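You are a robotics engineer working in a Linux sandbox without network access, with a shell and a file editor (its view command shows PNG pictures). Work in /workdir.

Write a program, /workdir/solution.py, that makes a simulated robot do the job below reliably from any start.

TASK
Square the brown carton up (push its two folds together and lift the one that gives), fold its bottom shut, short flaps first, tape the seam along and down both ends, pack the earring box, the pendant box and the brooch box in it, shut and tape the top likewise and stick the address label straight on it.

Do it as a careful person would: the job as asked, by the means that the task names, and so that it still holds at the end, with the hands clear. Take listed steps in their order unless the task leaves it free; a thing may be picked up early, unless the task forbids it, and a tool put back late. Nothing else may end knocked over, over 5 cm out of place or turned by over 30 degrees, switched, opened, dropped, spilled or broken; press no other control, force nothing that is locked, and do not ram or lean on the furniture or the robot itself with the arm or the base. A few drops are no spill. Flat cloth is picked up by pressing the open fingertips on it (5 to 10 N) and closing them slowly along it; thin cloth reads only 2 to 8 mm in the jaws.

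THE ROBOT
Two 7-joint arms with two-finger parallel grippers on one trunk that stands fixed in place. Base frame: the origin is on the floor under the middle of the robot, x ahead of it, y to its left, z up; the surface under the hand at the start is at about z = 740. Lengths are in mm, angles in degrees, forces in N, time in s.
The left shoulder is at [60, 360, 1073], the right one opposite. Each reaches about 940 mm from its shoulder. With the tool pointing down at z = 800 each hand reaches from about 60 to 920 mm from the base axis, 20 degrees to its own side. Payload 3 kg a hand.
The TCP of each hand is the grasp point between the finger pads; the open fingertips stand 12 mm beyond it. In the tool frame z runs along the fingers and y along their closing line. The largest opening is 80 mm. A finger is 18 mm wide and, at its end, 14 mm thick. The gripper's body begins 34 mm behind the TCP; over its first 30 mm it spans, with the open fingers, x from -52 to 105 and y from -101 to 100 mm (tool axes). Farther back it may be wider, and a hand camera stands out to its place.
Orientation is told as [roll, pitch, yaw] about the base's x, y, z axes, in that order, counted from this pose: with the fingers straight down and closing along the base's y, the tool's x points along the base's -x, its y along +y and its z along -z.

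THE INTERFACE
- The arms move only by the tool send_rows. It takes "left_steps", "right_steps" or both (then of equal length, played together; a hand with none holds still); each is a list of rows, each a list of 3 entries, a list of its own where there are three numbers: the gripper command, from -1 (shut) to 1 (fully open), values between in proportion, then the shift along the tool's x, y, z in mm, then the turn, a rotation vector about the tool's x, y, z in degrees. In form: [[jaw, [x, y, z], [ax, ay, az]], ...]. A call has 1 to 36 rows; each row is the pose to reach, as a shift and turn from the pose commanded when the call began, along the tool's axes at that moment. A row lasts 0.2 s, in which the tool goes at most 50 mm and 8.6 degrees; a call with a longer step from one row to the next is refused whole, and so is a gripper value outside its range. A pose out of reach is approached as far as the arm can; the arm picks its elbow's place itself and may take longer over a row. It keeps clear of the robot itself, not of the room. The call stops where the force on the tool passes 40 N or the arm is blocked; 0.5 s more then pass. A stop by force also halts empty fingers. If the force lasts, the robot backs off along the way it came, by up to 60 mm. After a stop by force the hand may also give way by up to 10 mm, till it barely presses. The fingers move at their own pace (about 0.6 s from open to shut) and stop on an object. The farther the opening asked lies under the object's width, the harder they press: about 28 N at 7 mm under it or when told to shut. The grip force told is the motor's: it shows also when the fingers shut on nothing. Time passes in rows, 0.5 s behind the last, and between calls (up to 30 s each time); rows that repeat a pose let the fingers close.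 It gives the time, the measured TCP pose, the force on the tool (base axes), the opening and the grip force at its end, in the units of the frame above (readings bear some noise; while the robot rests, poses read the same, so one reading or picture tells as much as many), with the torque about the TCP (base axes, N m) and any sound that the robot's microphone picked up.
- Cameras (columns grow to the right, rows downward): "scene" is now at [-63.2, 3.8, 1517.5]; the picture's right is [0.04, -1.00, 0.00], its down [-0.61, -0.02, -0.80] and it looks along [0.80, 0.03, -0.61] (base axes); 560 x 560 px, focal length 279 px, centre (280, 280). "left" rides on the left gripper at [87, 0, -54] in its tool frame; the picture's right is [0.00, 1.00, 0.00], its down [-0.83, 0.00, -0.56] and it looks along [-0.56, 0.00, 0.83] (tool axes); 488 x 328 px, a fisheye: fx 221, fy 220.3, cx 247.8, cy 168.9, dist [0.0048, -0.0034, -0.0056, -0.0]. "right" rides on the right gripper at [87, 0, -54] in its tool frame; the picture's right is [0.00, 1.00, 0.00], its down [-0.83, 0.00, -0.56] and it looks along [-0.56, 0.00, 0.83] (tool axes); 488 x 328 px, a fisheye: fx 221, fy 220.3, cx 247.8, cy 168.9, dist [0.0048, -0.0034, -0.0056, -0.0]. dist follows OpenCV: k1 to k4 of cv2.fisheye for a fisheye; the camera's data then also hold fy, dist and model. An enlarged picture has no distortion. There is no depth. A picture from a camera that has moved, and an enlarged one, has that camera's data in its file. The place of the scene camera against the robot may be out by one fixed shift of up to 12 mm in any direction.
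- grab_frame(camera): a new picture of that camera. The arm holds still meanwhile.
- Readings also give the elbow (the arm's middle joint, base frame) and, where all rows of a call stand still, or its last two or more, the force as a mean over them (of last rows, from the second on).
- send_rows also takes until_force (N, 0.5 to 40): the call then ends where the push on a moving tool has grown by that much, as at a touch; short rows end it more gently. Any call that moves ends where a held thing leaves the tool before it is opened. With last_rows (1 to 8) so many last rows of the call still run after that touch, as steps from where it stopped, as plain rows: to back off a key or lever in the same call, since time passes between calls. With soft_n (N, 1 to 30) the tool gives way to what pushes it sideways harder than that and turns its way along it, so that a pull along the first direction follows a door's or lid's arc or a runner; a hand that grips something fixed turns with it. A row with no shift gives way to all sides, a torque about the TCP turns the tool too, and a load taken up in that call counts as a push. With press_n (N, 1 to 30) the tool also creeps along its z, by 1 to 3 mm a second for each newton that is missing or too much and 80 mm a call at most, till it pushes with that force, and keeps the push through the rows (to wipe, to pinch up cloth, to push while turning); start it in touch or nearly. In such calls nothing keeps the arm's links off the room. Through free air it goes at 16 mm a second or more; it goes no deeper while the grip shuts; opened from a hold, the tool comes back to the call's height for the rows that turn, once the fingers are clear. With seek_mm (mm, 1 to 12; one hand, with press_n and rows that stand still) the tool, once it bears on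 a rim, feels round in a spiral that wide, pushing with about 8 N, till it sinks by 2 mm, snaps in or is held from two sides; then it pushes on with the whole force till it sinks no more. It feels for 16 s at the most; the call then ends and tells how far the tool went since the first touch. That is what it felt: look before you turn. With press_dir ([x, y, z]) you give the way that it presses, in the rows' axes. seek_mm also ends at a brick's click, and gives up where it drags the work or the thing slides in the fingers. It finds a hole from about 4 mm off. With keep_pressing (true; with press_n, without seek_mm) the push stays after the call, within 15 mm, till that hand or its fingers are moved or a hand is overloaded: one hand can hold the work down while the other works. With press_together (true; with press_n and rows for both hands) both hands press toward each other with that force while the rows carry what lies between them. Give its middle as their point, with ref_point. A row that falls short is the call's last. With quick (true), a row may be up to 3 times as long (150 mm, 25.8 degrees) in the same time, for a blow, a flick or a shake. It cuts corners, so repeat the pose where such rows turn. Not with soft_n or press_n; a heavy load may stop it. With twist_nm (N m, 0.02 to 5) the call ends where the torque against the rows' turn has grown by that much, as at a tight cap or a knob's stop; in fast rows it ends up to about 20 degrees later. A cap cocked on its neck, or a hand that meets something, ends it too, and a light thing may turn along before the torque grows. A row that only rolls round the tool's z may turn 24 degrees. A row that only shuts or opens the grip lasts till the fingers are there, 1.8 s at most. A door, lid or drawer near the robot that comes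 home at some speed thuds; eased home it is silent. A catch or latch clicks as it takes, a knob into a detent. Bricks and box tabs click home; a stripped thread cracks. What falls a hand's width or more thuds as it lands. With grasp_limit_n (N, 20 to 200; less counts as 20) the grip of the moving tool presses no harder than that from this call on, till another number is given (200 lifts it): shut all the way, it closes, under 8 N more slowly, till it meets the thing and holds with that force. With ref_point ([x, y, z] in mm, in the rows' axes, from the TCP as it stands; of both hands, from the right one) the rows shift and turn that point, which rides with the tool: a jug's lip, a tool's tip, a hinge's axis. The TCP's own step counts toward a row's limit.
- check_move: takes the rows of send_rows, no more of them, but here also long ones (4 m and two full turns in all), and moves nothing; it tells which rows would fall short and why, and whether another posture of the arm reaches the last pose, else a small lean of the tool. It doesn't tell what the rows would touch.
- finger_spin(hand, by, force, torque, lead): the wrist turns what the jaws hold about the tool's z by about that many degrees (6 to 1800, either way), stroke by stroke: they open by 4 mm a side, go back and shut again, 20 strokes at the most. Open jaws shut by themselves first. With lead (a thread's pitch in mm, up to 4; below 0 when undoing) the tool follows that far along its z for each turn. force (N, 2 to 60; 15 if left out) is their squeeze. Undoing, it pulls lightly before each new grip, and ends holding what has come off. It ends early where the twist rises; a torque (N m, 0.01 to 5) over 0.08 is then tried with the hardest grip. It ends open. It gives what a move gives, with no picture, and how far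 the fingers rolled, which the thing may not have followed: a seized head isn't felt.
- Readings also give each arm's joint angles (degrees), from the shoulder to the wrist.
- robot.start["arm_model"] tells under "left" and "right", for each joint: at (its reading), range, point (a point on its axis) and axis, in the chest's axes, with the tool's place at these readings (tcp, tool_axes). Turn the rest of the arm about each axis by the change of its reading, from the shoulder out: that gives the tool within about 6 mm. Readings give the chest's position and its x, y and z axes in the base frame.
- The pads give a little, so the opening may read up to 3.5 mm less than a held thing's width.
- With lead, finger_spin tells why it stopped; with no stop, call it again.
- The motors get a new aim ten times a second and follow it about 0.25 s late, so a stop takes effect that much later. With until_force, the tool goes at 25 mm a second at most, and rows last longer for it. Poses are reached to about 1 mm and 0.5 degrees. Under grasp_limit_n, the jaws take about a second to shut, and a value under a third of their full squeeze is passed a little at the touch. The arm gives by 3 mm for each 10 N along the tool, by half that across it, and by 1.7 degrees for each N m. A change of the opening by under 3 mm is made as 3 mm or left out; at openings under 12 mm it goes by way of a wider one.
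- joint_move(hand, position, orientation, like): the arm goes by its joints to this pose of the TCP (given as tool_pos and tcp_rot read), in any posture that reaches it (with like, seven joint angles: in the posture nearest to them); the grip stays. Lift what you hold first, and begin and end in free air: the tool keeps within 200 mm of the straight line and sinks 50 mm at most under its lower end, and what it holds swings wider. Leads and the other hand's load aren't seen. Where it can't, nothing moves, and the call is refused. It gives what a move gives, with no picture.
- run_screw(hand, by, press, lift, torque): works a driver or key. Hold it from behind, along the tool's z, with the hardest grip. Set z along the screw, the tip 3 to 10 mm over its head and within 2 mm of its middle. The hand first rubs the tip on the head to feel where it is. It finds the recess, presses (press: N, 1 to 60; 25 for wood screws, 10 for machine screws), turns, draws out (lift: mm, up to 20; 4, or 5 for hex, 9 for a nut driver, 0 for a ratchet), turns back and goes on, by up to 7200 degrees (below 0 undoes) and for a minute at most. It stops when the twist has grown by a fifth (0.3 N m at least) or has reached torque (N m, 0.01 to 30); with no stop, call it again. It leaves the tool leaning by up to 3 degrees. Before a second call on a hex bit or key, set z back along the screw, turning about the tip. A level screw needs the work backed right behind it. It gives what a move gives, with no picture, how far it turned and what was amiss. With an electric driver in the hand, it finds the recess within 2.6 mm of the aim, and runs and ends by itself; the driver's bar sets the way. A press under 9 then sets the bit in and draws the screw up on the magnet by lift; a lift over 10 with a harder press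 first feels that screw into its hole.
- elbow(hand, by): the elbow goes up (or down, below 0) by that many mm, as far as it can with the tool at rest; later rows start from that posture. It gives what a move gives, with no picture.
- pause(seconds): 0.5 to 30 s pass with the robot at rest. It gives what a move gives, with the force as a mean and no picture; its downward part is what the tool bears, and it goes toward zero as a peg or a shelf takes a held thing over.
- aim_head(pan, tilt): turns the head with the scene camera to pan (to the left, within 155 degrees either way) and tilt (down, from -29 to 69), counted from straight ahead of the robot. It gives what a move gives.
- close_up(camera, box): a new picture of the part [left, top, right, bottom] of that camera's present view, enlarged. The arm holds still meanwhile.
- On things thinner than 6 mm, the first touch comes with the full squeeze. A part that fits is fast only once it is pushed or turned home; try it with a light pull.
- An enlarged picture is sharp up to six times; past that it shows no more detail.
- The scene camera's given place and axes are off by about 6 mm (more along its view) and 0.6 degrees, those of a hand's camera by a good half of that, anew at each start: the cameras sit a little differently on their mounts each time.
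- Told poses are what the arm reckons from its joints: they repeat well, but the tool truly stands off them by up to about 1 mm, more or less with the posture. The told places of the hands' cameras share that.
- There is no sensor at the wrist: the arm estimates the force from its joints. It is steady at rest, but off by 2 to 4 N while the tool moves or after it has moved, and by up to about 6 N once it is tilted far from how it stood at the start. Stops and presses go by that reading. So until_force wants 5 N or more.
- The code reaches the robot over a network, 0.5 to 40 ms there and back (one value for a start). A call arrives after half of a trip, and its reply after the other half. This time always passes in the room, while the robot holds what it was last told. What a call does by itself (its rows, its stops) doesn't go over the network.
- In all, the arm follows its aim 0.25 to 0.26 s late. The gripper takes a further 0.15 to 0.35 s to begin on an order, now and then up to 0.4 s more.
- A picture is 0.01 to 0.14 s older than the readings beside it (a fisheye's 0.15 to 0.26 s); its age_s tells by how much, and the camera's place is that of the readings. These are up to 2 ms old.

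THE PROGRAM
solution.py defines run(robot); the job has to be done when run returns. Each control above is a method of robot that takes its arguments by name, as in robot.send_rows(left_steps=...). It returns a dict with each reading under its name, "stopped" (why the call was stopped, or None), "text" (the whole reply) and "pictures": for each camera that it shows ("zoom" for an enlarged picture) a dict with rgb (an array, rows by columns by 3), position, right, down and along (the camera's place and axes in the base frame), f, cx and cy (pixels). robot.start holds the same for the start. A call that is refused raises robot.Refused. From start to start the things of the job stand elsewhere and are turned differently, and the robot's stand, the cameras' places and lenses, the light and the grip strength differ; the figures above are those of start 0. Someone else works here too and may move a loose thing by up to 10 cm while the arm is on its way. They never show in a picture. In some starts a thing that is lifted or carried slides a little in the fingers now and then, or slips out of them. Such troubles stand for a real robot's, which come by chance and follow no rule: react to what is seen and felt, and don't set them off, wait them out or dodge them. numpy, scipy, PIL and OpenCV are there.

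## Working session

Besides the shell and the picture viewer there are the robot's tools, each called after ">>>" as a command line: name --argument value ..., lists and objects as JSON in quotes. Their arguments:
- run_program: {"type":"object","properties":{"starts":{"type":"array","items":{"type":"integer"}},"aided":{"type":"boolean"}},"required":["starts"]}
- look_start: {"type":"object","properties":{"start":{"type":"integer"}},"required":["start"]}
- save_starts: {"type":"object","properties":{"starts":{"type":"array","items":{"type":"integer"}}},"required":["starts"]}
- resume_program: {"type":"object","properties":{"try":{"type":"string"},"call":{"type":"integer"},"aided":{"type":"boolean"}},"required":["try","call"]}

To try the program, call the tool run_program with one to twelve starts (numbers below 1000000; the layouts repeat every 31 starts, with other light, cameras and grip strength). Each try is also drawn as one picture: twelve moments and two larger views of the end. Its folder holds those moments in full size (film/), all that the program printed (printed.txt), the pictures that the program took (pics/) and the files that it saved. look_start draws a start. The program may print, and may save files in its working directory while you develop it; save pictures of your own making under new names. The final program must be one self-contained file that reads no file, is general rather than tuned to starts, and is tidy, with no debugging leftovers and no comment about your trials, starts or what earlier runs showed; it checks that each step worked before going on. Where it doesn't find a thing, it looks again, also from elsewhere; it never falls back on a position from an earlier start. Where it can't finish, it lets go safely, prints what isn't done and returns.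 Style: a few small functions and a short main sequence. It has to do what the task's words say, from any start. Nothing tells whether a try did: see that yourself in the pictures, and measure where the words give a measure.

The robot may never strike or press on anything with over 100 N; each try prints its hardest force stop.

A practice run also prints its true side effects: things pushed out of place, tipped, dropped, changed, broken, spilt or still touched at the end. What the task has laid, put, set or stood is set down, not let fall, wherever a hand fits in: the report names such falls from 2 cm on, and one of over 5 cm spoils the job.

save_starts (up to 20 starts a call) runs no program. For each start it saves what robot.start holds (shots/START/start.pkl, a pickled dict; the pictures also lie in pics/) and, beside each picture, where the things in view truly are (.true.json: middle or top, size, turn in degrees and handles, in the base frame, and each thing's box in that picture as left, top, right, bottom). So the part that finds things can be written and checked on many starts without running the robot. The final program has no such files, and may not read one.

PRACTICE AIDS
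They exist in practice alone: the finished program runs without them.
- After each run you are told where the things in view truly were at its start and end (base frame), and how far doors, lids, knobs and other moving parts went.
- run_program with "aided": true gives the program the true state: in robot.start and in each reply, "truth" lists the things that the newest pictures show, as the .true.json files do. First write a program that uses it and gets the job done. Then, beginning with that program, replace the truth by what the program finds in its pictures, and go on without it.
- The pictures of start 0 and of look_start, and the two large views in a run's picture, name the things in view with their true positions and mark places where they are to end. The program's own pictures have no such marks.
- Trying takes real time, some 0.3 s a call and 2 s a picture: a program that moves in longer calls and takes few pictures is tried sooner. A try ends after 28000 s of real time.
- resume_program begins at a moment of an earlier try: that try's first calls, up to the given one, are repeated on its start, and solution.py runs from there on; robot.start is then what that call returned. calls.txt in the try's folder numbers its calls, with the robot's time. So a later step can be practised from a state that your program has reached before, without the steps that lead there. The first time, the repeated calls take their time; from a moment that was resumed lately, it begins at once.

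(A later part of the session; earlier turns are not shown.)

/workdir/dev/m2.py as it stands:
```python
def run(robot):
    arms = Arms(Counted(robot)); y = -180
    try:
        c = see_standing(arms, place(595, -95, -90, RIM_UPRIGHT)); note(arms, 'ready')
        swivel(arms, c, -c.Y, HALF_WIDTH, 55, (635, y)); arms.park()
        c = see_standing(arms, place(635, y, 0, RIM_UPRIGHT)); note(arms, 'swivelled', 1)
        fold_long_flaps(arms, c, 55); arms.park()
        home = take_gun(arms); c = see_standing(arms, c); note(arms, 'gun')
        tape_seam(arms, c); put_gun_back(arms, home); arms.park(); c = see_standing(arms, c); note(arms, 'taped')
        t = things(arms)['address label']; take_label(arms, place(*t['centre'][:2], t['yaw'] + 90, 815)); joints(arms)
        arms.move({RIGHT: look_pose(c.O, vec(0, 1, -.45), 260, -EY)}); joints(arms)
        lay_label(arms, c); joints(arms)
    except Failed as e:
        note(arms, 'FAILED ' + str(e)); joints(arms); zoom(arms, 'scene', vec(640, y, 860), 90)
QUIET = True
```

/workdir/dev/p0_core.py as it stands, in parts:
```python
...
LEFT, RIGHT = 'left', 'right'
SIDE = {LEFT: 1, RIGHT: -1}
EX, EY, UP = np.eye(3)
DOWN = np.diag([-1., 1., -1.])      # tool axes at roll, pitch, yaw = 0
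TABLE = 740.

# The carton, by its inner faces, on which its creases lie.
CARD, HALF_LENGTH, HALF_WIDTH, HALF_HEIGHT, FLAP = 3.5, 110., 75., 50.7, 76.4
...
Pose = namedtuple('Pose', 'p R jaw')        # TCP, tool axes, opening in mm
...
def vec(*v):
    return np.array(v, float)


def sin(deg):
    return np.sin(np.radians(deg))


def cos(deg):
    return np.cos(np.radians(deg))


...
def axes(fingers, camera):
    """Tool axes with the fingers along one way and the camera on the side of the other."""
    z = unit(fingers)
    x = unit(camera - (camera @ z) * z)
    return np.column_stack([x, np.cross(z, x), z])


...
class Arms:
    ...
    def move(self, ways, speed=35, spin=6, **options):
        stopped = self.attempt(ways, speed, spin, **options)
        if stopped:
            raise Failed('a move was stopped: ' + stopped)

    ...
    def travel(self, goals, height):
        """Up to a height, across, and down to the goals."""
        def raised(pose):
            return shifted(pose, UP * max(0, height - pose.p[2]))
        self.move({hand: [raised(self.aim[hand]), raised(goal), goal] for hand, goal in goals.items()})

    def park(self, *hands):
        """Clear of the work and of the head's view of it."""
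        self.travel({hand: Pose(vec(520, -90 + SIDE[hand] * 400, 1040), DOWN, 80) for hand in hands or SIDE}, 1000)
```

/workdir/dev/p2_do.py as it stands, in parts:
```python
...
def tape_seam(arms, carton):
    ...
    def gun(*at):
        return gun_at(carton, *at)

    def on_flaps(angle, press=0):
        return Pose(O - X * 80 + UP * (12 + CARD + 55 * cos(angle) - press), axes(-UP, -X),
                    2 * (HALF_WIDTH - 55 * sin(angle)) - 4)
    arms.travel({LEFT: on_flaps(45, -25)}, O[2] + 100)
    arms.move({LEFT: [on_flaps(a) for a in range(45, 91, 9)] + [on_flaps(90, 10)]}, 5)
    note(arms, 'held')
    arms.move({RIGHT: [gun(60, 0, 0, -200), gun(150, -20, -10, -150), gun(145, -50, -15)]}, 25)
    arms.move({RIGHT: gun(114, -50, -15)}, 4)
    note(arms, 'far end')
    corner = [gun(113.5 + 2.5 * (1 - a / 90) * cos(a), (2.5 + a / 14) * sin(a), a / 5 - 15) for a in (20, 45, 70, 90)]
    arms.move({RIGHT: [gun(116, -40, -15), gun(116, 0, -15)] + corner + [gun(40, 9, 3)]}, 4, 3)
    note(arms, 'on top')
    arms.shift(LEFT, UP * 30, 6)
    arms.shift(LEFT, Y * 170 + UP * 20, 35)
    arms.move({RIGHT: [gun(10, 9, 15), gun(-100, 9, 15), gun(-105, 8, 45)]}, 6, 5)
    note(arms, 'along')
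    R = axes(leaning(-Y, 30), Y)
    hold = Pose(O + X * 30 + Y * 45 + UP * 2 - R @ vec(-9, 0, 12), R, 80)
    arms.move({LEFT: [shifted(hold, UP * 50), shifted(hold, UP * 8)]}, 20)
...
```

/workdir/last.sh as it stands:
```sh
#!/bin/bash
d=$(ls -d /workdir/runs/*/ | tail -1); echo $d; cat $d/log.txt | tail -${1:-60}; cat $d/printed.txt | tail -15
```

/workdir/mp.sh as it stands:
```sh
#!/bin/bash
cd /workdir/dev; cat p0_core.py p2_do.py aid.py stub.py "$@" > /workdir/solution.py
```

>>> resume_program --try "042_start21" --call 211 --aided true

```text
start 21: the program ran to its end; ended at 571 s after 36 calls; force stops 0; side effects: carton back top is still touched; carton front top is still touched; tape gun is still touched; picture: runs/043_start21/film.png
truly, at the start (base frame, mm): brown carton middle [643.0, -160.0, 742.0], turned -92.0 degrees; earring box middle [590.0, 136.0, 755.0], turned 4.0 degrees; brown carton inside top [598.0, -158.0, 818.0], turned -92.0 degrees; pendant box middle [768.0, 72.0, 754.0], turned -57.0 degrees; brooch box middle [768.0, 191.0, 756.0], turned -169.0 degrees; address label middle [873.0, 54.0, 815.0], turned -94.0 degrees; brown carton back bottom flap middle [548.0, -306.0, 751.0], turned to 0.0 degrees (shut 90.0, open 0.0); brown carton back wall middle [637.0, -310.0, 751.0], turned to 178.0 degrees (shut 90.0, open 0.0); brown carton front bottom flap middle [554.0, -156.0, 742.0], turned to 0.0 degrees (shut 90.0, open 0.0); brown carton left bottom flap middle [559.0, -121.0, 748.0], turned to 0.0 degrees (shut 90.0, open 0.0); brown carton left wall middle [644.0, -125.0, 748.0], turned to 2.0 degrees (shut 90.0, open 0.0); brown carton back top flap middle [725.0, -313.0, 751.0], turned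 to 0.0 degrees (shut 90.0, open 0.0); brown carton front top flap middle [731.0, -164.0, 742.0], turned to 0.0 degrees (shut 90.0, open 0.0); brown carton left top flap middle [729.0, -128.0, 748.0], turned to 0.0 degrees (shut 90.0, open 0.0); label feeder middle [899.0, 52.0, 777.0], turned -94.0 degrees
truly, at the end (base frame, mm): brown carton middle [642.0, -89.0, 793.0], turned -6.0 degrees; earring box middle [632.0, -211.0, 758.0], turned -92.0 degrees; pendant box middle [639.0, -134.0, 758.0], turned -6.0 degrees; brooch box middle [639.0, -139.0, 788.0], turned -95.0 degrees; address label middle [873.0, 54.0, 815.0], turned -94.0 degrees; brown carton left top flap middle [562.0, -158.0, 839.0], turned to 89.6 degrees (shut 90.0, open 0.0); red tape gun middle [851.0, -335.0, 957.0], turned -179.0 degrees; brown carton left wall middle [524.0, -155.0, 792.0], turned to 88.8 degrees (shut 90.0, open 0.0); brown carton back top flap middle [633.0, -205.0, 847.0], turned to 84.0 degrees (shut 90.0, open 0.0); brown carton front top flap middle [638.0, -127.0, 844.0], turned to 88.2 degrees (shut 90.0, open 0.0); brown carton left bottom flap middle [563.0, -158.0, 746.0], turned to 89.7 degrees (shut 90.0, open 0.0); brown carton back wall middle [630.0, -242.0, 792.0], turned to 91.2 degrees (shut 90.0, open 0.0); brown carton front bottom flap middle [638.0, -127.0, 742.0], turned to 89.9 degrees (shut 90.0, open 0.0); brown carton right top flap middle [709.0, -174.0, 840.0], turned to 89.5 degrees (shut 90.0, open 0.0); brown carton right wall middle [747.0, -177.0, 793.0], turned to 88.8 degrees (shut 90.0, open 0.0); carton leaflet middle [979.0, -259.0, 873.0], turned -90.0 degrees
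truly, parts that move: brown carton back bottom flap turns from 90 (shut) to 0 (open) degrees: 0 at the start, 0 to 90 on the way, 89.9 at the end; brown carton back wall turns from 90 (shut) to 0 (open) degrees: 178 at the start, 91.2 to 178 on the way, 91.2 at the end; brown carton front bottom flap turns from 90 (shut) to 0 (open) degrees: 0 at the start, 0 to 90.1 on the way, 89.9 at the end; brown carton left bottom flap turns from 90 (shut) to 0 (open) degrees: 0 at the start, 0 to 89.8 on the way, 89.7 at the end; brown carton left wall turns from 90 (shut) to 0 (open) degrees: 2 at the start, 2 to 88.8 on the way, 88.8 at the end; brown carton back top flap turns from 90 (shut) to 0 (open) degrees: 0 at the start, -86.2 to 89.4 on the way, 84 at the end; brown carton front top flap turns from 90 (shut) to 0 (open) degrees: 0 at the start, -55.2 to 88.7 on the way, 88.2 at the end; brown carton left top flap turns from 90 (shut) to 0 (open) degrees: 0 at the start, 0 to 166 on the way, 89.6 at the end
```

```bash
cd /workdir && ./last.sh | cut -c1-220
```

```text
/workdir/runs/043_start21/
   carton [ 582.7 -102.7] 91.0 guess [595. -95.]
#3 run ready lF[-1 -1  0] rF[0 2 2] Ft=-55 Lt=87 Rt=86 [([506, -104, 792], 91, 90)]   
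#7 swivel turned lF[-1  2  2] rF[0 0 2] Ft=-55 Lt=87 Rt=86 [([634, -105, 792], 0, 90)]   
   carton [ 634.  -181.8] 0.0 guess [ 635. -180.]
#13 run swivelled lF[-2 -1 -1] rF[0 0 2] Bt=-56 Ft=-55 Lt=87 Rt=86 [([634, -105, 792], 0, 90), ([637, -230, 759], -89, 0), ([636, -150, 758], 0, 0), ([635, -155, 788], -90, 0)]   
#16 fold_long_flaps shut lF[-1  4  6] rF[-3 -3  9] Bt=89 Ft=88 Lt=89 Rt=89 [([636, -102, 792], 0, 90)]   
#18 fold_long_flaps rest lF[ 0  0 -1] rF[0 1 2] Bt=35 Ft=32 Lt=87 Rt=86 [([636, -102, 792], 0, 90)]   
   carton [ 636.  -178.8] 0.0 guess [ 634.  -181.8]
#31 run gun lF[-2  0  0] rF[ 1  0 -3] Bt=35 [([636, -102, 792], 0, 90)]   
#33 tape_seam held lF[-2  4 17] rF[ 0  0 -2] Bt=83 Ft=88 Lt=89 Rt=89 [([642, -89, 793], -6, 90)]   
#34 run FAILED a move was stopped: right hand out of reach, approached as far as the arm can: row 28 (row 28: the arm is stretched; short by 16.0 mm and 1.0 degrees) lF[-2  3 18] rF[-1  0 -3] Bt=84 Ft=88 Lt=89 Rt=89 [([6
   q [-87, -84, 96, 76, 84, 84, 16] [-13, 79, -4, 25, 90, 104, 82] [556.3, -178.4, 859.9] [839.6, -334.8, 1003.0]
```

```bash
cd /workdir && python3 - <<'E'
s=open('dev/p2_do.py').read()
s=s.replace("""        return Pose(O - X * 80 + UP * (12 + CARD + 55 * cos(angle) - press), axes(-UP, -X),
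                    2 * (HALF_WIDTH - 55 * sin(angle)) - 4)
    arms.travel({LEFT: on_flaps(45, -25)}, O[2] + 100)
    arms.move({LEFT: [on_flaps(a) for a in range(45, 91, 9)] + [on_flaps(90, 10)]}, 5)
""","""        return Pose(O - X * 80 + UP * (12 + CARD + 60 * cos(angle) - press), axes(-UP, -X),
                    min(80, 2 * (HALF_WIDTH - 60 * sin(angle) + CARD * cos(angle))))
    arms.travel({LEFT: on_flaps(30, -25)}, O[2] + 110)
    arms.move({LEFT: [on_flaps(a) for a in range(30, 91, 4)] + [on_flaps(90, 10)]}, 5)
""")
s=s.replace("[gun(60, 0, 0, -200), gun(150, -20, -10, -150), gun(145, -50, -15)]","[gun(60, 20, 0, -200), gun(140, 0, -10, -110), gun(140, -50, -10)]")
s=s.replace("gun(114, -50, -15)","gun(114, -50, -10)").replace("[gun(116, -40, -15), gun(116, 0, -15)]","[gun(116, -40, -10), gun(116, 0, -10)]").replace("a / 5 - 15)","a / 7 - 10)")
open('dev/p2_do.py','w').write(s)
s=open('dev/p0_core.py').read()
a=s.index("    def park(")
s=s[:a]+'''    def park(self, *hands):
        """Clear of the work and of the head's view of it, with the elbows up."""
        goals = {hand: Pose(vec(540, SIDE[hand] * 400 - 90, 1040), DOWN, 80) for hand in hands or SIDE}
        self.travel(goals, 1000)
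        for hand, goal in goals.items():
            if np.abs(np.subtract(self.now[hand + '_joint angles'], EASY_JOINTS)).max() > 45:
                self.now.update(self.robot.joint_move(hand=hand, position=goal.p.tolist(),
                                                      orientation=[0, 0, 0], like=EASY_JOINTS))
'''
s=s.replace("TABLE = 740.\n","EASY_JOINTS = [0, 0, 0, 130, 0, 50, 0]\nTABLE = 740.\n")
open('dev/p0_core.py','w').write(s)
E
sed -i 's/635/625/g' dev/m2.py; ./mp.sh m2.py
```

```text
(no output)
```

>>> resume_program --try "042_start21" --call 211 --aided true

```text
start 21: the program ran to its end; ended at 649 s after 62 calls; force stops 1, the hardest at 40 N; side effects: carton front top is still touched; picture: runs/044_start21/film.png
truly, at the start (base frame, mm): brown carton middle [643.0, -160.0, 742.0], turned -92.0 degrees; earring box middle [590.0, 136.0, 755.0], turned 4.0 degrees; brown carton inside top [598.0, -158.0, 818.0], turned -92.0 degrees; pendant box middle [768.0, 72.0, 754.0], turned -57.0 degrees; brooch box middle [768.0, 191.0, 756.0], turned -169.0 degrees; address label middle [873.0, 54.0, 815.0], turned -94.0 degrees; brown carton back bottom flap middle [548.0, -306.0, 751.0], turned to 0.0 degrees (shut 90.0, open 0.0); brown carton back wall middle [637.0, -310.0, 751.0], turned to 178.0 degrees (shut 90.0, open 0.0); brown carton front bottom flap middle [554.0, -156.0, 742.0], turned to 0.0 degrees (shut 90.0, open 0.0); brown carton left bottom flap middle [559.0, -121.0, 748.0], turned to 0.0 degrees (shut 90.0, open 0.0); brown carton left wall middle [644.0, -125.0, 748.0], turned to 2.0 degrees (shut 90.0, open 0.0); brown carton back top flap middle [725.0, -313.0, 751.0], turned to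 0.0 degrees (shut 90.0, open 0.0); brown carton front top flap middle [731.0, -164.0, 742.0], turned to 0.0 degrees (shut 90.0, open 0.0); brown carton left top flap middle [729.0, -128.0, 748.0], turned to 0.0 degrees (shut 90.0, open 0.0); label feeder middle [899.0, 52.0, 777.0], turned -94.0 degrees
truly, at the end (base frame, mm): brown carton middle [665.0, 85.0, 792.0], turned -31.0 degrees; brown carton inside top [626.0, 19.0, 748.0], turned -31.0 degrees; brooch box middle [637.0, 39.0, 787.0], turned -121.0 degrees; address label middle [873.0, 54.0, 815.0], turned -94.0 degrees; brown carton right top flap middle [690.0, -20.0, 841.0], turned to 87.8 degrees (shut 90.0, open 0.0); brown carton front top flap middle [647.0, 54.0, 857.0], turned to 68.3 degrees (shut 90.0, open 0.0); brown carton right wall middle [723.0, -39.0, 793.0], turned to 88.7 degrees (shut 90.0, open 0.0); label feeder middle [899.0, 52.0, 777.0], turned -94.0 degrees; brown carton right bottom flap middle [690.0, -20.0, 746.0], turned to 89.7 degrees (shut 90.0, open 0.0); brown carton back top flap middle [600.0, -31.0, 876.0], turned to 32.2 degrees (shut 90.0, open 0.0); brown carton left top flap middle [564.0, 56.0, 840.0], turned to 88.8 degrees (shut 90.0, open 0.0); brown carton back wall middle [589.0, -49.0, 793.0], turned to 91.3 degrees (shut 90.0, open 0.0); brown carton left bottom flap middle [564.0, 56.0, 746.0], turned to 89.7 degrees (shut 90.0, open 0.0); brown carton left wall middle [531.0, 75.0, 793.0], turned to 88.7 degrees (shut 90.0, open 0.0); carton leaflet middle [979.0, -259.0, 873.0], turned -90.0 degrees; red tape gun middle [824.0, -589.0, 769.0], turned 12.0 degrees
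truly, parts that move: brown carton back bottom flap turns from 90 (shut) to 0 (open) degrees: 0 at the start, 0 to 90 on the way, 89.9 at the end; brown carton back wall turns from 90 (shut) to 0 (open) degrees: 178 at the start, 91.2 to 178 on the way, 91.3 at the end; brown carton front bottom flap turns from 90 (shut) to 0 (open) degrees: 0 at the start, 0 to 90 on the way, 89.9 at the end; brown carton left bottom flap turns from 90 (shut) to 0 (open) degrees: 0 at the start, 0 to 89.7 on the way, 89.7 at the end; brown carton left wall turns from 90 (shut) to 0 (open) degrees: 2 at the start, 2 to 88.8 on the way, 88.7 at the end; brown carton back top flap turns from 90 (shut) to 0 (open) degrees: 0 at the start, -56.7 to 88.5 on the way, 32.2 at the end; brown carton front top flap turns from 90 (shut) to 0 (open) degrees: 0 at the start, -55.2 to 88.4 on the way, 68.3 at the end; brown carton left top flap turns from 90 (shut) to 0 (open) degrees: 0 at the start, 0 to 89.6 on the way, 88.8 at the end
```

```bash
cd /workdir && ./last.sh | cut -c1-220 | tail -n +8
```

```text
#20 fold_long_flaps rest lF[ 0  0 -1] rF[-1  0  0] Bt=33 Ft=31 Lt=87 Rt=86 [([626, -102, 792], 0, 90)]   
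   carton [ 626.  -178.8] 0.0 guess [ 624.  -181.8]
#33 run gun lF[-1 -1  0] rF[-1  1 -2] Bt=33 [([626, -102, 792], 0, 90)]   
#35 tape_seam held lF[-13   5  34] rF[ 0  1 -2] Bt=71 Ft=83 Lt=89 Rt=89 [([631, -91, 801], -6, 93)]   
#37 tape_seam far end lF[-11   4  32] rF[ 6  0 -4] Bt=72 Ft=84 Lt=89 Rt=89 [([631, -92, 801], -6, 93)] 1  
#39 tape_seam on top lF[-12   4  33] rF[11 -2 -4] Bt=72 Ft=84 Lt=89 Rt=89 [([631, -92, 801], -6, 93)] 3 snap 
#43 tape_seam along lF[-3  0  0] rF[ 0  0 -3] Bt=37 Ft=37 Lt=87 Rt=87 [([645, 63, 792], -32, 90)] 3 snap 
#47 tape_seam near end lF[-2  1 14] rF[ 0  1 -3] Bt=34 Ft=79 Lt=89 Rt=88 [([667, 84, 793], -31, 90)] 3 snap 
#48 tape_seam cut lF[-3  2 14] rF[ 0  0 -3] Bt=34 Ft=80 Lt=89 Rt=88 [([667, 84, 793], -31, 90)] 3 snap 
#52 put_gun_back gun down lF[-1  1  1] rF[0 0 2] Bt=32 Ft=37 Lt=87 Rt=86 [([667, 84, 792], -31, 90)] 3 snap 
   carton [627.5  18.2] -31.0 guess [ 626.  -178.8]
#58 run taped lF[-2  0 -1] rF[ 1 -1  1] Bt=32 Ft=37 Lt=87 Rt=86 [([667, 84, 792], -31, 90)] 3 snap 
#60 run FAILED a move was stopped: stopped in row 22 (left hand): the force on the tool passed its limit at 40 N (the readings are from after the stop); the commanded pose is now the measured one lF[-2  1  2] rF[-2 -1  2
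   q [8, 45, 14, 88, -91, 17, 3] [0, -6, -14, 131, -2, 55, -13] [783.3, 59.9, 893.8] [540.3, -488.7, 1039.4]
```

```bash
cd /workdir; cat dev/p0_core.py
```

```text
import re
from collections import namedtuple

import cv2
import numpy as np
from scipy.optimize import least_squares
from scipy.spatial.transform import Rotation

LEFT, RIGHT = 'left', 'right'
SIDE = {LEFT: 1, RIGHT: -1}
EX, EY, UP = np.eye(3)
DOWN = np.diag([-1., 1., -1.])      # tool axes at roll, pitch, yaw = 0
EASY_JOINTS = [0, 0, 0, 130, 0, 50, 0]
TABLE = 740.

# The carton, by its inner faces, on which its creases lie.
CARD, HALF_LENGTH, HALF_WIDTH, HALF_HEIGHT, FLAP = 3.5, 110., 75., 50.7, 76.4
RIM_BOTTOM_UP, RIM_UPRIGHT = 917., 845.     # height of the upper long creases

Pose = namedtuple('Pose', 'p R jaw')        # TCP, tool axes, opening in mm
Place = namedtuple('Place', 'O X Y')        # a point and two level axes


class Failed(Exception):
    """A step did not work and could not be made good."""


# ---------------------------------------------------------------- geometry

def vec(*v):
    return np.array(v, float)


def sin(deg):
    return np.sin(np.radians(deg))


def cos(deg):
    return np.cos(np.radians(deg))


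def unit(v):
    return np.asarray(v, float) / np.linalg.norm(v)


def heading(deg):
    return vec(cos(deg), sin(deg), 0)


def bearing(v):
    return np.degrees(np.arctan2(v[1], v[0]))


def wrap(deg, period=360):
    return (deg + period / 2) % period - period / 2


def turn(axis, deg):
    return Rotation.from_rotvec(unit(axis) * deg, degrees=True).as_matrix()


def place(x, y, yaw, z=TABLE):
    return Place(vec(x, y, z), heading(yaw), heading(yaw + 90))


def axes(fingers, camera):
    """Tool axes with the fingers along one way and the camera on the side of the other."""
    z = unit(fingers)
    x = unit(camera - (camera @ z) * z)
    return np.column_stack([x, np.cross(z, x), z])


def leaning(towards, deg):
    """The way of fingers that point down and by deg towards a level direction."""
    return towards * sin(deg) - UP * cos(deg)


def shifted(pose, by):
    return pose._replace(p=pose.p + by)


def swing_and_twist(hand, R):
    """Lean of the tool and bearing of its camera, counted the way round that the wrist can go."""
    axis = np.cross(-UP, R[:, 2])
    swing = axis / (np.linalg.norm(axis) + 1e-9) * np.degrees(np.arccos(np.clip(-R[2, 2], -1, 1)))
    twist = bearing(Rotation.from_rotvec(-swing, degrees=True).apply(R[:, 0]))
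    return np.r_[swing, SIDE[hand] * ((SIDE[hand] * twist + 60) % 360 - 60)]


def between(hand, a, b, k):
    s = swing_and_twist(hand, a.R) * (1 - k) + swing_and_twist(hand, b.R) * k
    R = Rotation.from_rotvec(s[:3], degrees=True).as_matrix() @ axes(-UP, heading(s[3]))
    return Pose(a.p + (b.p - a.p) * k, R, a.jaw + (b.jaw - a.jaw) * k)


# -------------------------------------------------------------------- arms

class Arms:
    """Moves the hands through poses given in the base frame."""

    def __init__(self, robot):
        self.robot = robot
        self.now = dict(robot.start)
        self.aim = {hand: self.measured(hand, self.width(hand)) for hand in SIDE}
        self.holding = dict.fromkeys(SIDE, False)
        self.heard = ''

    def measured(self, hand, jaw):
        R = Rotation.from_euler('xyz', self.now[hand + '_tcp_rot'], degrees=True).as_matrix() @ DOWN
        return Pose(vec(*self.now[hand + '_tool_pos']), R, jaw)

    def width(self, hand):
        return self.now[hand + '_grip_width']

    def force(self, hand):
        return vec(*self.now[hand + '_contact_force'])

    def rows(self, hand, poses):
        p0, R0, _ = self.aim[hand]
        return [[float(np.clip(jaw / 40 - 1, -1, 1)), (R0.T @ (p - p0)).tolist(),
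                 Rotation.from_matrix(R0.T @ R).as_rotvec(degrees=True).tolist()] for p, R, jaw in poses]

    def sample(self, ways, speed, spin):
        """Cuts the hands' ways into rows that pass their waypoints together."""
        last, paths = dict(self.aim), {hand: [] for hand in ways}
        for i in range(max(map(len, ways.values()))):
            goal = {hand: way[min(i, len(way) - 1)] for hand, way in ways.items()}
            need = max(max(np.linalg.norm(goal[h].p - last[h].p) / speed,
                           np.linalg.norm(swing_and_twist(h, goal[h].R) - swing_and_twist(h, last[h].R)) / spin,
                           abs(goal[h].jaw - last[h].jaw) / 25) for h in ways)
            n = max(1, int(np.ceil(need - 1e-6)))
            for hand in ways:
                paths[hand] += [between(hand, last[hand], goal[hand], k / n) for k in range(1, n + 1)]
            last = goal
        return paths

    def attempt(self, ways, speed=35, spin=6, **options):
        """Takes each hand through its poses (mm and degrees a row); returns why it stopped, or None."""
        ways = {hand: [way] if isinstance(way, Pose) else list(way) for hand, way in ways.items()}
        paths = self.sample(ways, speed, spin)
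        while any(paths.values()):
            part = {hand: path[:36] for hand, path in paths.items()}
            reply = self.robot.send_rows(**{h + '_steps': self.rows(h, p) for h, p in part.items()}, **options)
            self.now.update(reply)
            lines = reply['text'].split('\n')
            self.heard += ' '.join(line for line in lines if 'heard' in line)
            stopped = reply['stopped'] or next((line for line in lines if 'out of reach' in line), None)
            for hand, path in part.items():
                self.aim[hand] = self.measured(hand, path[-1].jaw) if stopped else path[-1]
            done = 36
            if stopped:
                # Card that slides out from between parted fingers was never held: go on.
                parted = re.search(r'row (\d+) \((left|right) hand\): the held thing left', stopped)
                if not parted or self.holding[parted[2]]:
                    return stopped
                done = int(parted[1]) - 1
            paths = {hand: path[done:] for hand, path in paths.items()}
        return None

    def move(self, ways, speed=35, spin=6, **options):
        stopped = self.attempt(ways, speed, spin, **options)
        if stopped:
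            raise Failed('a move was stopped: ' + stopped)

    def shift(self, hand, by, speed=20):
        self.move({hand: shifted(self.aim[hand], by)}, speed)

    def grip(self, hand, jaw):
        """Sets the opening and returns what it reads then."""
        self.aim[hand] = self.aim[hand]._replace(jaw=jaw)
        self.holding[hand] = False
        self.attempt({hand: [self.aim[hand]] * 4})
        self.holding[hand] = self.now[hand + '_gripper_force'] > 3
        return self.width(hand)

    def travel(self, goals, height):
        """Up to a height, across, and down to the goals."""
        def raised(pose):
            return shifted(pose, UP * max(0, height - pose.p[2]))
        self.move({hand: [raised(self.aim[hand]), raised(goal), goal] for hand, goal in goals.items()})

    def park(self, *hands):
        """Clear of the work and of the head's view of it, with the elbows up."""
        goals = {hand: Pose(vec(540, SIDE[hand] * 400 - 90, 1040), DOWN, 80) for hand in hands or SIDE}
        self.travel(goals, 1000)
        for hand, goal in goals.items():
            if np.abs(np.subtract(self.now[hand + '_joint angles'], EASY_JOINTS)).max() > 45:
                self.now.update(self.robot.joint_move(hand=hand, position=goal.p.tolist(),
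                                                      orientation=[0, 0, 0], like=EASY_JOINTS))
```

```bash
cd /workdir; cat dev/p2_do.py
```

```text
# ---------------------------------------------------------------- squaring

def drag_flat(arms, flat, goal):
    """Slides the flat carton to the work place under the right fingertips, towards the robot first."""
    def pressing(at, depth):
        return Pose(at.O + at.X * 75 + UP * (24.5 - depth), axes(-UP, at.X), 60)
    start, end = pressing(flat, 5), pressing(goal, 5)
    arms.travel({RIGHT: pressing(flat, -15)}, 900)
    arms.move({RIGHT: start}, 4)
    arms.move({RIGHT: [shifted(start, EX * (end.p - start.p)[0]), end]}, 10, 2)
    arms.shift(RIGHT, UP * 20, 5)


def raise_fold(arms, flat):
    """Pushes the two folds together and lifts the right one, which gives."""
    O, X, Y = flat

    def hands(angle, push):
        lean = np.clip(angle - 20, 0, 42)
        R = axes(leaning(X, lean), X)
        left = O + X * (push - HALF_LENGTH) + UP * (1.5 + lean * .155) - R @ vec(9, 0, 12)
        right = (O + X * (HALF_LENGTH + 9 - push + 2 * HALF_WIDTH * cos(angle) + CARD * sin(angle))
                 + UP * (14 + 2 * HALF_WIDTH * max(0, sin(angle) - .035)))
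        return Pose(left, R, 80), Pose(right, axes(-UP, X), 80)
    left, right = hands(0, -8)
    arms.travel({LEFT: shifted(left, UP * 30), RIGHT: shifted(right, UP * 30)}, 900)
    arms.move({LEFT: left, RIGHT: right}, 10)
    arms.move(both([hands(0, 13)] * 3), 4)
    note(arms, 'pushed')
    arms.move(both(hands(a, np.interp(a, [8, 20, 40, 80], [13, 7, 3, 2])) for a in range(4, 77, 4)), 6)
    note(arms, 'raised')
    arms.move({RIGHT: [hands(a, -1)[1] for a in range(68, 19, -8)]}, 10)
    arms.move({RIGHT: shifted(arms.aim[RIGHT], X * 15 + UP * 10), LEFT: shifted(arms.aim[LEFT], UP * 15 - X * 8)}, 10)
    note(arms, 'let go')


def break_creases(arms, flat, rest):
    """Bends the walls past square, so that they spring back less."""
    O, X, Y = flat

    def stop(angle, push=2):
        lean = np.clip(angle - 22, 20, 58)
        R = axes(leaning(X, lean), X)
        height = 2 + max(18 * sin(lean), 61 * sin(lean) - 55 * cos(lean) + 3)
        return Pose(O + X * (push - HALF_LENGTH - CARD / sin(angle)) + UP * height - R @ vec(9, 0, 12), R, 80)

    def straddle(angle, press):
        wall = X * cos(angle) + UP * sin(angle)
        fold = O + X * HALF_LENGTH + UP * CARD + wall * (2 * HALF_WIDTH - press)
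        fingers, half = leaning(-X, min(50, 90 - angle / 2)), max(angle, 80) / 2
        return Pose(fold + fingers * ((18 * cos(half) - CARD) / sin(half) - 12), axes(fingers, -Y), 36)
    grip = straddle(rest, 0)
    arms.travel({RIGHT: shifted(grip, X * 20 + UP * 50), LEFT: shifted(stop(rest), UP * 20 - X * 8)}, 0)
    arms.move({RIGHT: [shifted(grip, X * 15), grip], LEFT: stop(rest, 0)}, 10)
    arms.move(both((stop(a), straddle(a, np.interp(a, [60, 80], [0, 3]))) for a in range(30, 81, 10)), 8, 4)
    arms.move({LEFT: stop(86), RIGHT: straddle(86, 4)}, 4)
    press = 4
    for _ in range(3):      # the table's friction takes over from the left hand
        note(arms, 'press %.1f' % press)
        press += np.clip((24 - arms.force(RIGHT)[2]) / 3, -3, 4)
        arms.move({RIGHT: straddle(86, press)}, 3)
    note(arms, 'anchored %.1f' % press)
    arms.shift(LEFT, (UP - X) * 30, 10)
    arms.shift(LEFT, UP * 130 - X * 150, 35)
    note(arms, 'left off')
    for a in (95, 105, 115, 125, 135):
        arms.move({RIGHT: straddle(a, np.interp(a, [95, 135], [press, 2]))}, 8, 4)
        note(arms, a)
    note(arms, 'over')
    arms.move({RIGHT: [straddle(a, -2) for a in range(125, 74, -10)]}, 10, 4)
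    note(arms, 'back')
    arms.shift(RIGHT, (X + UP * .7) * 45, 10)
    note(arms, 'rest')


def both(pairs):
    """Pairs of left and right poses as ways for the two hands."""
    return dict(zip((LEFT, RIGHT), zip(*pairs)))


def palms(left, right, across):
    """Level hands whose fingertips touch two points from either side; across runs from left to right."""
    towards_robot = np.cross(across, UP)
    return tuple(Pose(point - way * 12, axes(way, towards_robot), 16)
                 for point, way in ((left, across), (right, -across)))


def roll_over(arms, across, middle, lift, goal):
    """Lifts what the hands squeeze, turns its near side up and sets its middle down at goal."""
    held = arms.aim[LEFT], arms.aim[RIGHT]

    def carried(angle, at, gap=0):
        Q = turn(across, -angle)
        return [Pose(at + Q @ (p - middle - R[:, 2] * gap), Q @ R, jaw) for p, R, jaw in held]
    top, over = middle + UP * lift, vec(goal[0], goal[1], middle[2] + lift)
    arms.move(both([carried(0, top)] + [carried(90 * k, top + (over - top) * k) for k in np.arange(1, 19) / 18]), 12)
    note(arms, 'rolled')
    arms.move(both([carried(90, goal + UP * 8)]), 12)
    arms.move(both([carried(90, goal), carried(90, goal, 12)]), 3)
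    arms.move(both([carried(90, goal, 40)]), 12)
    note(arms, 'set down')


def stand_up(arms, flat, rest, goal):
    """Squeezes the lying sleeve square and stands it on its top flaps."""
    O, X, Y = flat

    def squeeze(angle, push):
        wall, out = X * cos(angle) + UP * sin(angle), X * sin(angle) - UP * cos(angle)
        left = O + UP * CARD - X * (HALF_LENGTH - push) + wall * 97 - out * CARD - UP * 21.5
        right = O + UP * CARD + X * (HALF_LENGTH - push) + wall * 143 + out * CARD - UP * 21.5
        return palms(left + UP * 43, right, X)
    left, right = squeeze(rest, -35)
    arms.travel({LEFT: left, RIGHT: right}, 930)
    arms.move(both([squeeze(rest, -5)]), 15)
    arms.move(both([squeeze(rest, 1)] + [squeeze(a, 2) for a in np.linspace(rest, 90, 5)[1:]] + [squeeze(90, 8)]), 4)
    note(arms, 'squeezed')
    roll_over(arms, X, O + UP * (CARD + HALF_WIDTH), 85, vec(*goal, RIM_BOTTOM_UP - HALF_HEIGHT + 1))


def flip(arms, carton):
    """Turns the carton from bottom up to upright, in two quarter turns by its long walls."""
    O, X, Y = carton
    end, wall = HALF_LENGTH + CARD, HALF_WIDTH + CARD
    middle = vec(O[0], O[1], RIM_BOTTOM_UP - HALF_HEIGHT)
    on_end = vec(O[0] + 35, O[1], TABLE + end)
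    upright = vec(O[0], O[1], RIM_UPRIGHT - HALF_HEIGHT)
    for start, grip, lift, goal in ((middle, middle, 65, on_end), (on_end, on_end - X * 30 + UP * 10, 40, upright)):
        def squeeze(push):
            return palms(grip + Y * (wall - push), grip - Y * (wall - push), -Y)
        arms.travel(dict(zip((LEFT, RIGHT), squeeze(-35))), 900)
        arms.move(both([squeeze(-5)]), 15)
        arms.move(both([squeeze(7)]), 3)
        note(arms, 'squeezed')
        roll_over(arms, -Y, start, lift, goal + UP * .5)


# ------------------------------------------------------------------- flaps

def folding(crease, inwards, camera, angle, radius, lean, jaw, finger=1):
    """The pose in which the leading (1) or trailing (-1) fingertip holds a flap at an angle from upright."""
    fingers = leaning(inwards, lean)
    closing = inwards * cos(lean) + UP * sin(lean)
    outer = UP * sin(angle) - inwards * cos(angle)
    tip = crease + radius * (inwards * sin(angle) + UP * cos(angle)) + outer * (CARD + 6.75 * abs(closing @ outer))
    return Pose(tip - closing * finger * (jaw / 2 + 6.75) - fingers * 12, axes(fingers, camera), jaw)


def fold_short_flaps(arms, carton, furthest=174):
    """Both at once, far past level, from where they spring back to level. The seam lies across the table."""
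    O, X, Y = carton

    def hands(angle):
        return [folding(O + end * HALF_LENGTH - UP * 3.9, -end, -Y, angle, 38, min(45, (190 - angle) * .7), 64)
                for end in (-X, X)]
    left, right = hands(-25)
    arms.travel({LEFT: shifted(left, UP * 40 - X * 45), RIGHT: shifted(right, UP * 40 + X * 45)}, O[2] + 110)
    arms.move(both([(left, right)]), 20)
    arms.move(both(hands(a) for a in [*range(0, 161, 10), furthest, furthest]), 5, 4)
    note(arms, 'over')
    arms.move(both(hands(a) for a in range(150, 69, -20)), 6, 4)
    arms.move({LEFT: shifted(arms.aim[LEFT], UP * 80 - X * 50), RIGHT: shifted(arms.aim[RIGHT], UP * 80 + X * 50)})
    note(arms, 'rest')


def spread_long_flaps(arms, carton):
    """Bends both long flaps outwards, to let a hand in. The seam points ahead."""
    O, X, Y = carton

    def hands(angle):
        return [folding(O + side * (HALF_WIDTH + CARD), side, -X, angle, 56, -35, 56, -1) for side in (Y, -Y)]
    left, right = hands(-8)
    arms.travel({LEFT: shifted(left, UP * 45), RIGHT: shifted(right, UP * 45)}, O[2] + 130)
    arms.move(both([(left, right)]), 12)
    arms.move(both(hands(a) for a in range(0, 121, 12)), 6)
    note(arms, 'spread')
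    arms.move(both(hands(a) for a in range(100, 19, -20)), 10)
    arms.move({hand: shifted(arms.aim[hand], UP * 40) for hand in SIDE})
    note(arms, 'rest')


def fold_long_flaps(arms, carton, spread):
    """Both at once, to level; they spring back half way. The seam points ahead."""
    O, X, Y = carton

    def hands(angle):
        return [folding(O + side * HALF_WIDTH + X * 15, -side, -X, angle, 45, 48, 70) for side in (Y, -Y)]
    left, right = hands(-spread - 22)
    arms.travel({LEFT: shifted(left, (UP + Y) * 45), RIGHT: shifted(right, (UP - Y) * 45)}, O[2] + 110)
    arms.move(both([(left, right)]), 15)
    arms.move(both(hands(a) for a in [*np.arange(-spread, 91, 10), 98]), 6)
    note(arms, 'shut')
    arms.move(both(hands(a) for a in (75, 55, 35)), 10)
    arms.move({LEFT: shifted(arms.aim[LEFT], (UP + Y) * 45), RIGHT: shifted(arms.aim[RIGHT], (UP - Y) * 45)})
    note(arms, 'rest')


def swivel(arms, carton, outwards, reach, spread, goal):
    """Pinches the near flap and slides the carton to goal, turning that flap to the left."""
    along = outwards * sin(spread) + UP * cos(spread)
    inner = UP * sin(spread) - outwards * cos(spread)
    pinch = Pose(carton.O + outwards * reach + along * 66 - inner * CARD / 2,
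                 axes(-along, np.cross(outwards, UP)), 44)
    arms.travel({LEFT: shifted(pinch, along * 45)}, carton.O[2] + 120)
    arms.move({LEFT: pinch}, 12)
    if not 1 < arms.grip(LEFT, 0) < 6:
        raise Failed('the flap is not between the fingers')
    way = []
    for k in np.arange(1, 25) / 24:
        Q, middle = turn(UP, wrap(90 - bearing(outwards)) * k), carton.O + (vec(*goal, carton.O[2]) - carton.O) * k
        way.append(Pose(middle + Q @ (pinch.p - carton.O) + UP * min(1, 12 * (1 - k)), Q @ pinch.R, 0))
    arms.move({LEFT: way}, 10)
    note(arms, 'turned')
    arms.grip(LEFT, 30)
    arms.shift(LEFT, Q @ along * 45)


# ------------------------------------------------------------------ taping

def take_gun(arms):
    """Takes the tape gun by its handle and returns the pose at which it lay."""
    arms.travel({RIGHT: Pose(vec(680, -550, 1020), DOWN, 52)}, 1020)
    grip = see_gun(arms)
    arms.move({RIGHT: Pose(vec(*grip.p[:2], 1000) - grip.R[:, 0] * 20, grip.R, 52)})
    grip = see_gun(arms)
    arms.move({RIGHT: shifted(grip, UP * 70)})
    arms.move({RIGHT: grip}, 15)
    if not 18 < arms.grip(RIGHT, 0) < 26:
        raise Failed('the tape gun is not between the fingers')
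    arms.shift(RIGHT, UP * 30, 8)
    arms.move({RIGHT: Pose(vec(620, grip.p[1], 1000), DOWN, 0)}, 25)
    return grip._replace(jaw=0)


def put_gun_back(arms, home):
    arms.move({RIGHT: [Pose(vec(620, home.p[1], 1000), DOWN, 0), shifted(home, UP * 40)]}, 25)
    arms.move({RIGHT: shifted(home, UP * .5)}, 5)
    note(arms, 'gun down')
    arms.grip(RIGHT, 52)
    arms.shift(RIGHT, UP * 70)


def gun_at(carton, x, z, tilt, y=0):
    """The right hand's pose with the gun's roller x along the seam and z over the shut flaps."""
    O, X, Y = carton
    handle = UP * cos(tilt) - X * sin(tilt)
    return Pose(O + X * x + Y * y + UP * (z + 2) + handle * 182 + np.cross(Y, handle) * 36, axes(Y, handle), 0)


def tape_seam(arms, carton):
    """Up the far end, along the seam and down the near end, while the left hand holds the flaps down."""
    O, X, Y = carton

    def gun(*at):
        return gun_at(carton, *at)

    def on_flaps(angle, press=0):
        return Pose(O - X * 80 + UP * (12 + CARD + 60 * cos(angle) - press), axes(-UP, -X),
                    min(80, 2 * (HALF_WIDTH - 60 * sin(angle) + CARD * cos(angle))))
    arms.travel({LEFT: on_flaps(30, -25)}, O[2] + 110)
    arms.move({LEFT: [on_flaps(a) for a in range(30, 91, 4)] + [on_flaps(90, 10)]}, 5)
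    note(arms, 'held')
    arms.move({RIGHT: [gun(60, 20, 0, -200), gun(140, 0, -10, -110), gun(140, -50, -10)]}, 25)
    arms.move({RIGHT: gun(114, -50, -10)}, 4)
    note(arms, 'far end')
    corner = [gun(113.5 + 2.5 * (1 - a / 90) * cos(a), (2.5 + a / 14) * sin(a), a / 7 - 10) for a in (20, 45, 70, 90)]
    arms.move({RIGHT: [gun(116, -40, -10), gun(116, 0, -10)] + corner + [gun(40, 9, 3)]}, 4, 3)
    note(arms, 'on top')
    arms.shift(LEFT, UP * 30, 6)
    arms.shift(LEFT, Y * 170 + UP * 20, 35)
    arms.move({RIGHT: [gun(10, 9, 15), gun(-100, 9, 15), gun(-105, 8, 45)]}, 6, 5)
    note(arms, 'along')
    R = axes(leaning(-Y, 30), Y)
    hold = Pose(O + X * 30 + Y * 45 + UP * 2 - R @ vec(-9, 0, 12), R, 80)
    arms.move({LEFT: [shifted(hold, UP * 50), shifted(hold, UP * 8)]}, 20)
    arms.move({LEFT: shifted(hold, -UP * 6)}, 4)
    arms.move({RIGHT: [gun(-112, 9, 50), gun(-120, 8, 55), gun(-126, 2, 60), gun(-128, -6, 62), gun(-127, -14, 62),
                       gun(-121, -14, 62), gun(-121, -60, 62)]}, 4, 3)
    note(arms, 'near end')
    arms.move({RIGHT: gun(-122, -60, 40)}, 4, 3)
    note(arms, 'cut')
    arms.move({RIGHT: gun(-160, -60, 40)}, 4)
    arms.move({RIGHT: gun(-160, -40, 30, -150), LEFT: shifted(hold, UP * 50)}, 15)


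# ----------------------------------------------------------------- packing

def box_grip(centre, camera, tilt, offset, jaw):
    """The pose that takes a box near its top, offset mm towards the hand's back, the fingers leaning by tilt."""
    return Pose(centre - camera * offset, axes(leaning(camera, tilt), camera), jaw)


def lower_in(arms, carton, width, camera, along, offset, height):
    """Sets the held box down in the carton: its middle along mm towards the camera's side, its top at height."""
    def at(shift, z):
        return box_grip(vec(*carton.O[:2], z) + camera * shift, camera, 22, offset, width - 2.5)
    arms.travel({LEFT: at(along - 10, RIM_UPRIGHT + 60)}, RIM_UPRIGHT + 125)
    arms.move({LEFT: at(along - 8, RIM_UPRIGHT + 10)}, 8)
    arms.move({LEFT: at(along - 4, height + 40)}, 6)
    arms.move({LEFT: at(along, height + 20)}, 4)
    arms.move({LEFT: at(along, height + 5)}, 4)
    note(arms, 'down', 1)
    arms.grip(LEFT, width + 14)
    arms.move({LEFT: [at(along - 2, height + 20)._replace(jaw=width + 14), at(along - 10, RIM_UPRIGHT + 90)._replace(jaw=width + 14)]}, 10)
    note(arms, 'out', 1)


# --------------------------------------------------------------- labelling

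def pinching(tip, along, slope, jaw):
    """Fingers one above the other that point along a level way and slope down to tip."""
    fingers = leaning(along, 90 - slope)
    return Pose(tip - fingers * 12, axes(fingers, np.cross(UP, along)), jaw)


def take_label(arms, label):
    """Pinches the end that overhangs the feeder and peels the label off."""
    tip = label.O - label.X * 42

    def at(back, up, jaw):
        return pinching(tip - label.X * back + UP * up, label.X, 42, jaw)
    arms.travel({LEFT: at(40, 50, 34)}, 960)
    arms.move({LEFT: [at(30, 8, 34), at(0, 2, 34)]}, 8)
    arms.move({LEFT: [at(0, 2 + k, 34 - 4.25 * k) for k in range(1, 9)]})
    note(arms, 'closing', 'address')
    log(arms.grip(LEFT, 0))
    note(arms, 'shut', 'address')
    arms.move({LEFT: [at(2, 30, 0), at(12, 55, 0), at(35, 100, 0)]}, 5)
    note(arms, 'peeled', 'address')


def lay_label(arms, carton):
    """Sets the label's free end on the left flap and lays the rest down from there."""
    O, X, Y = carton
    end = O + UP * CARD + X * 57 + Y * 33

    def at(rise, slope, above=0, jaw=0):
        return pinching(end + (UP * sin(rise) - X * cos(rise)) * 98 + UP * above, X, slope, jaw)
    arms.travel({LEFT: at(42, 30, 25)}, 1000)
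    note(arms, 'over', 'address'); zoom(arms, 'right', end, 70)
    for rise, slope in ((42, 30), (30, 30), (18, 38), (7, 45)):
        arms.move({LEFT: at(rise, slope)}, 5, 3)
        note(arms, rise, 'address'); zoom(arms, 'right', end, 70)
    arms.grip(LEFT, 0)
    arms.holding[LEFT] = False
    arms.move({LEFT: at(7, 45, 5, 14)}, 1)
    note(arms, 'open', 'address'); zoom(arms, 'right', end, 70)
    arms.shift(LEFT, -X * 35, 3)
    note(arms, 'out', 'address'); zoom(arms, 'right', end, 70)
    arms.shift(LEFT, UP * 60, 10)
    note(arms, 'up', 'address'); zoom(arms, 'right', end, 70)
```

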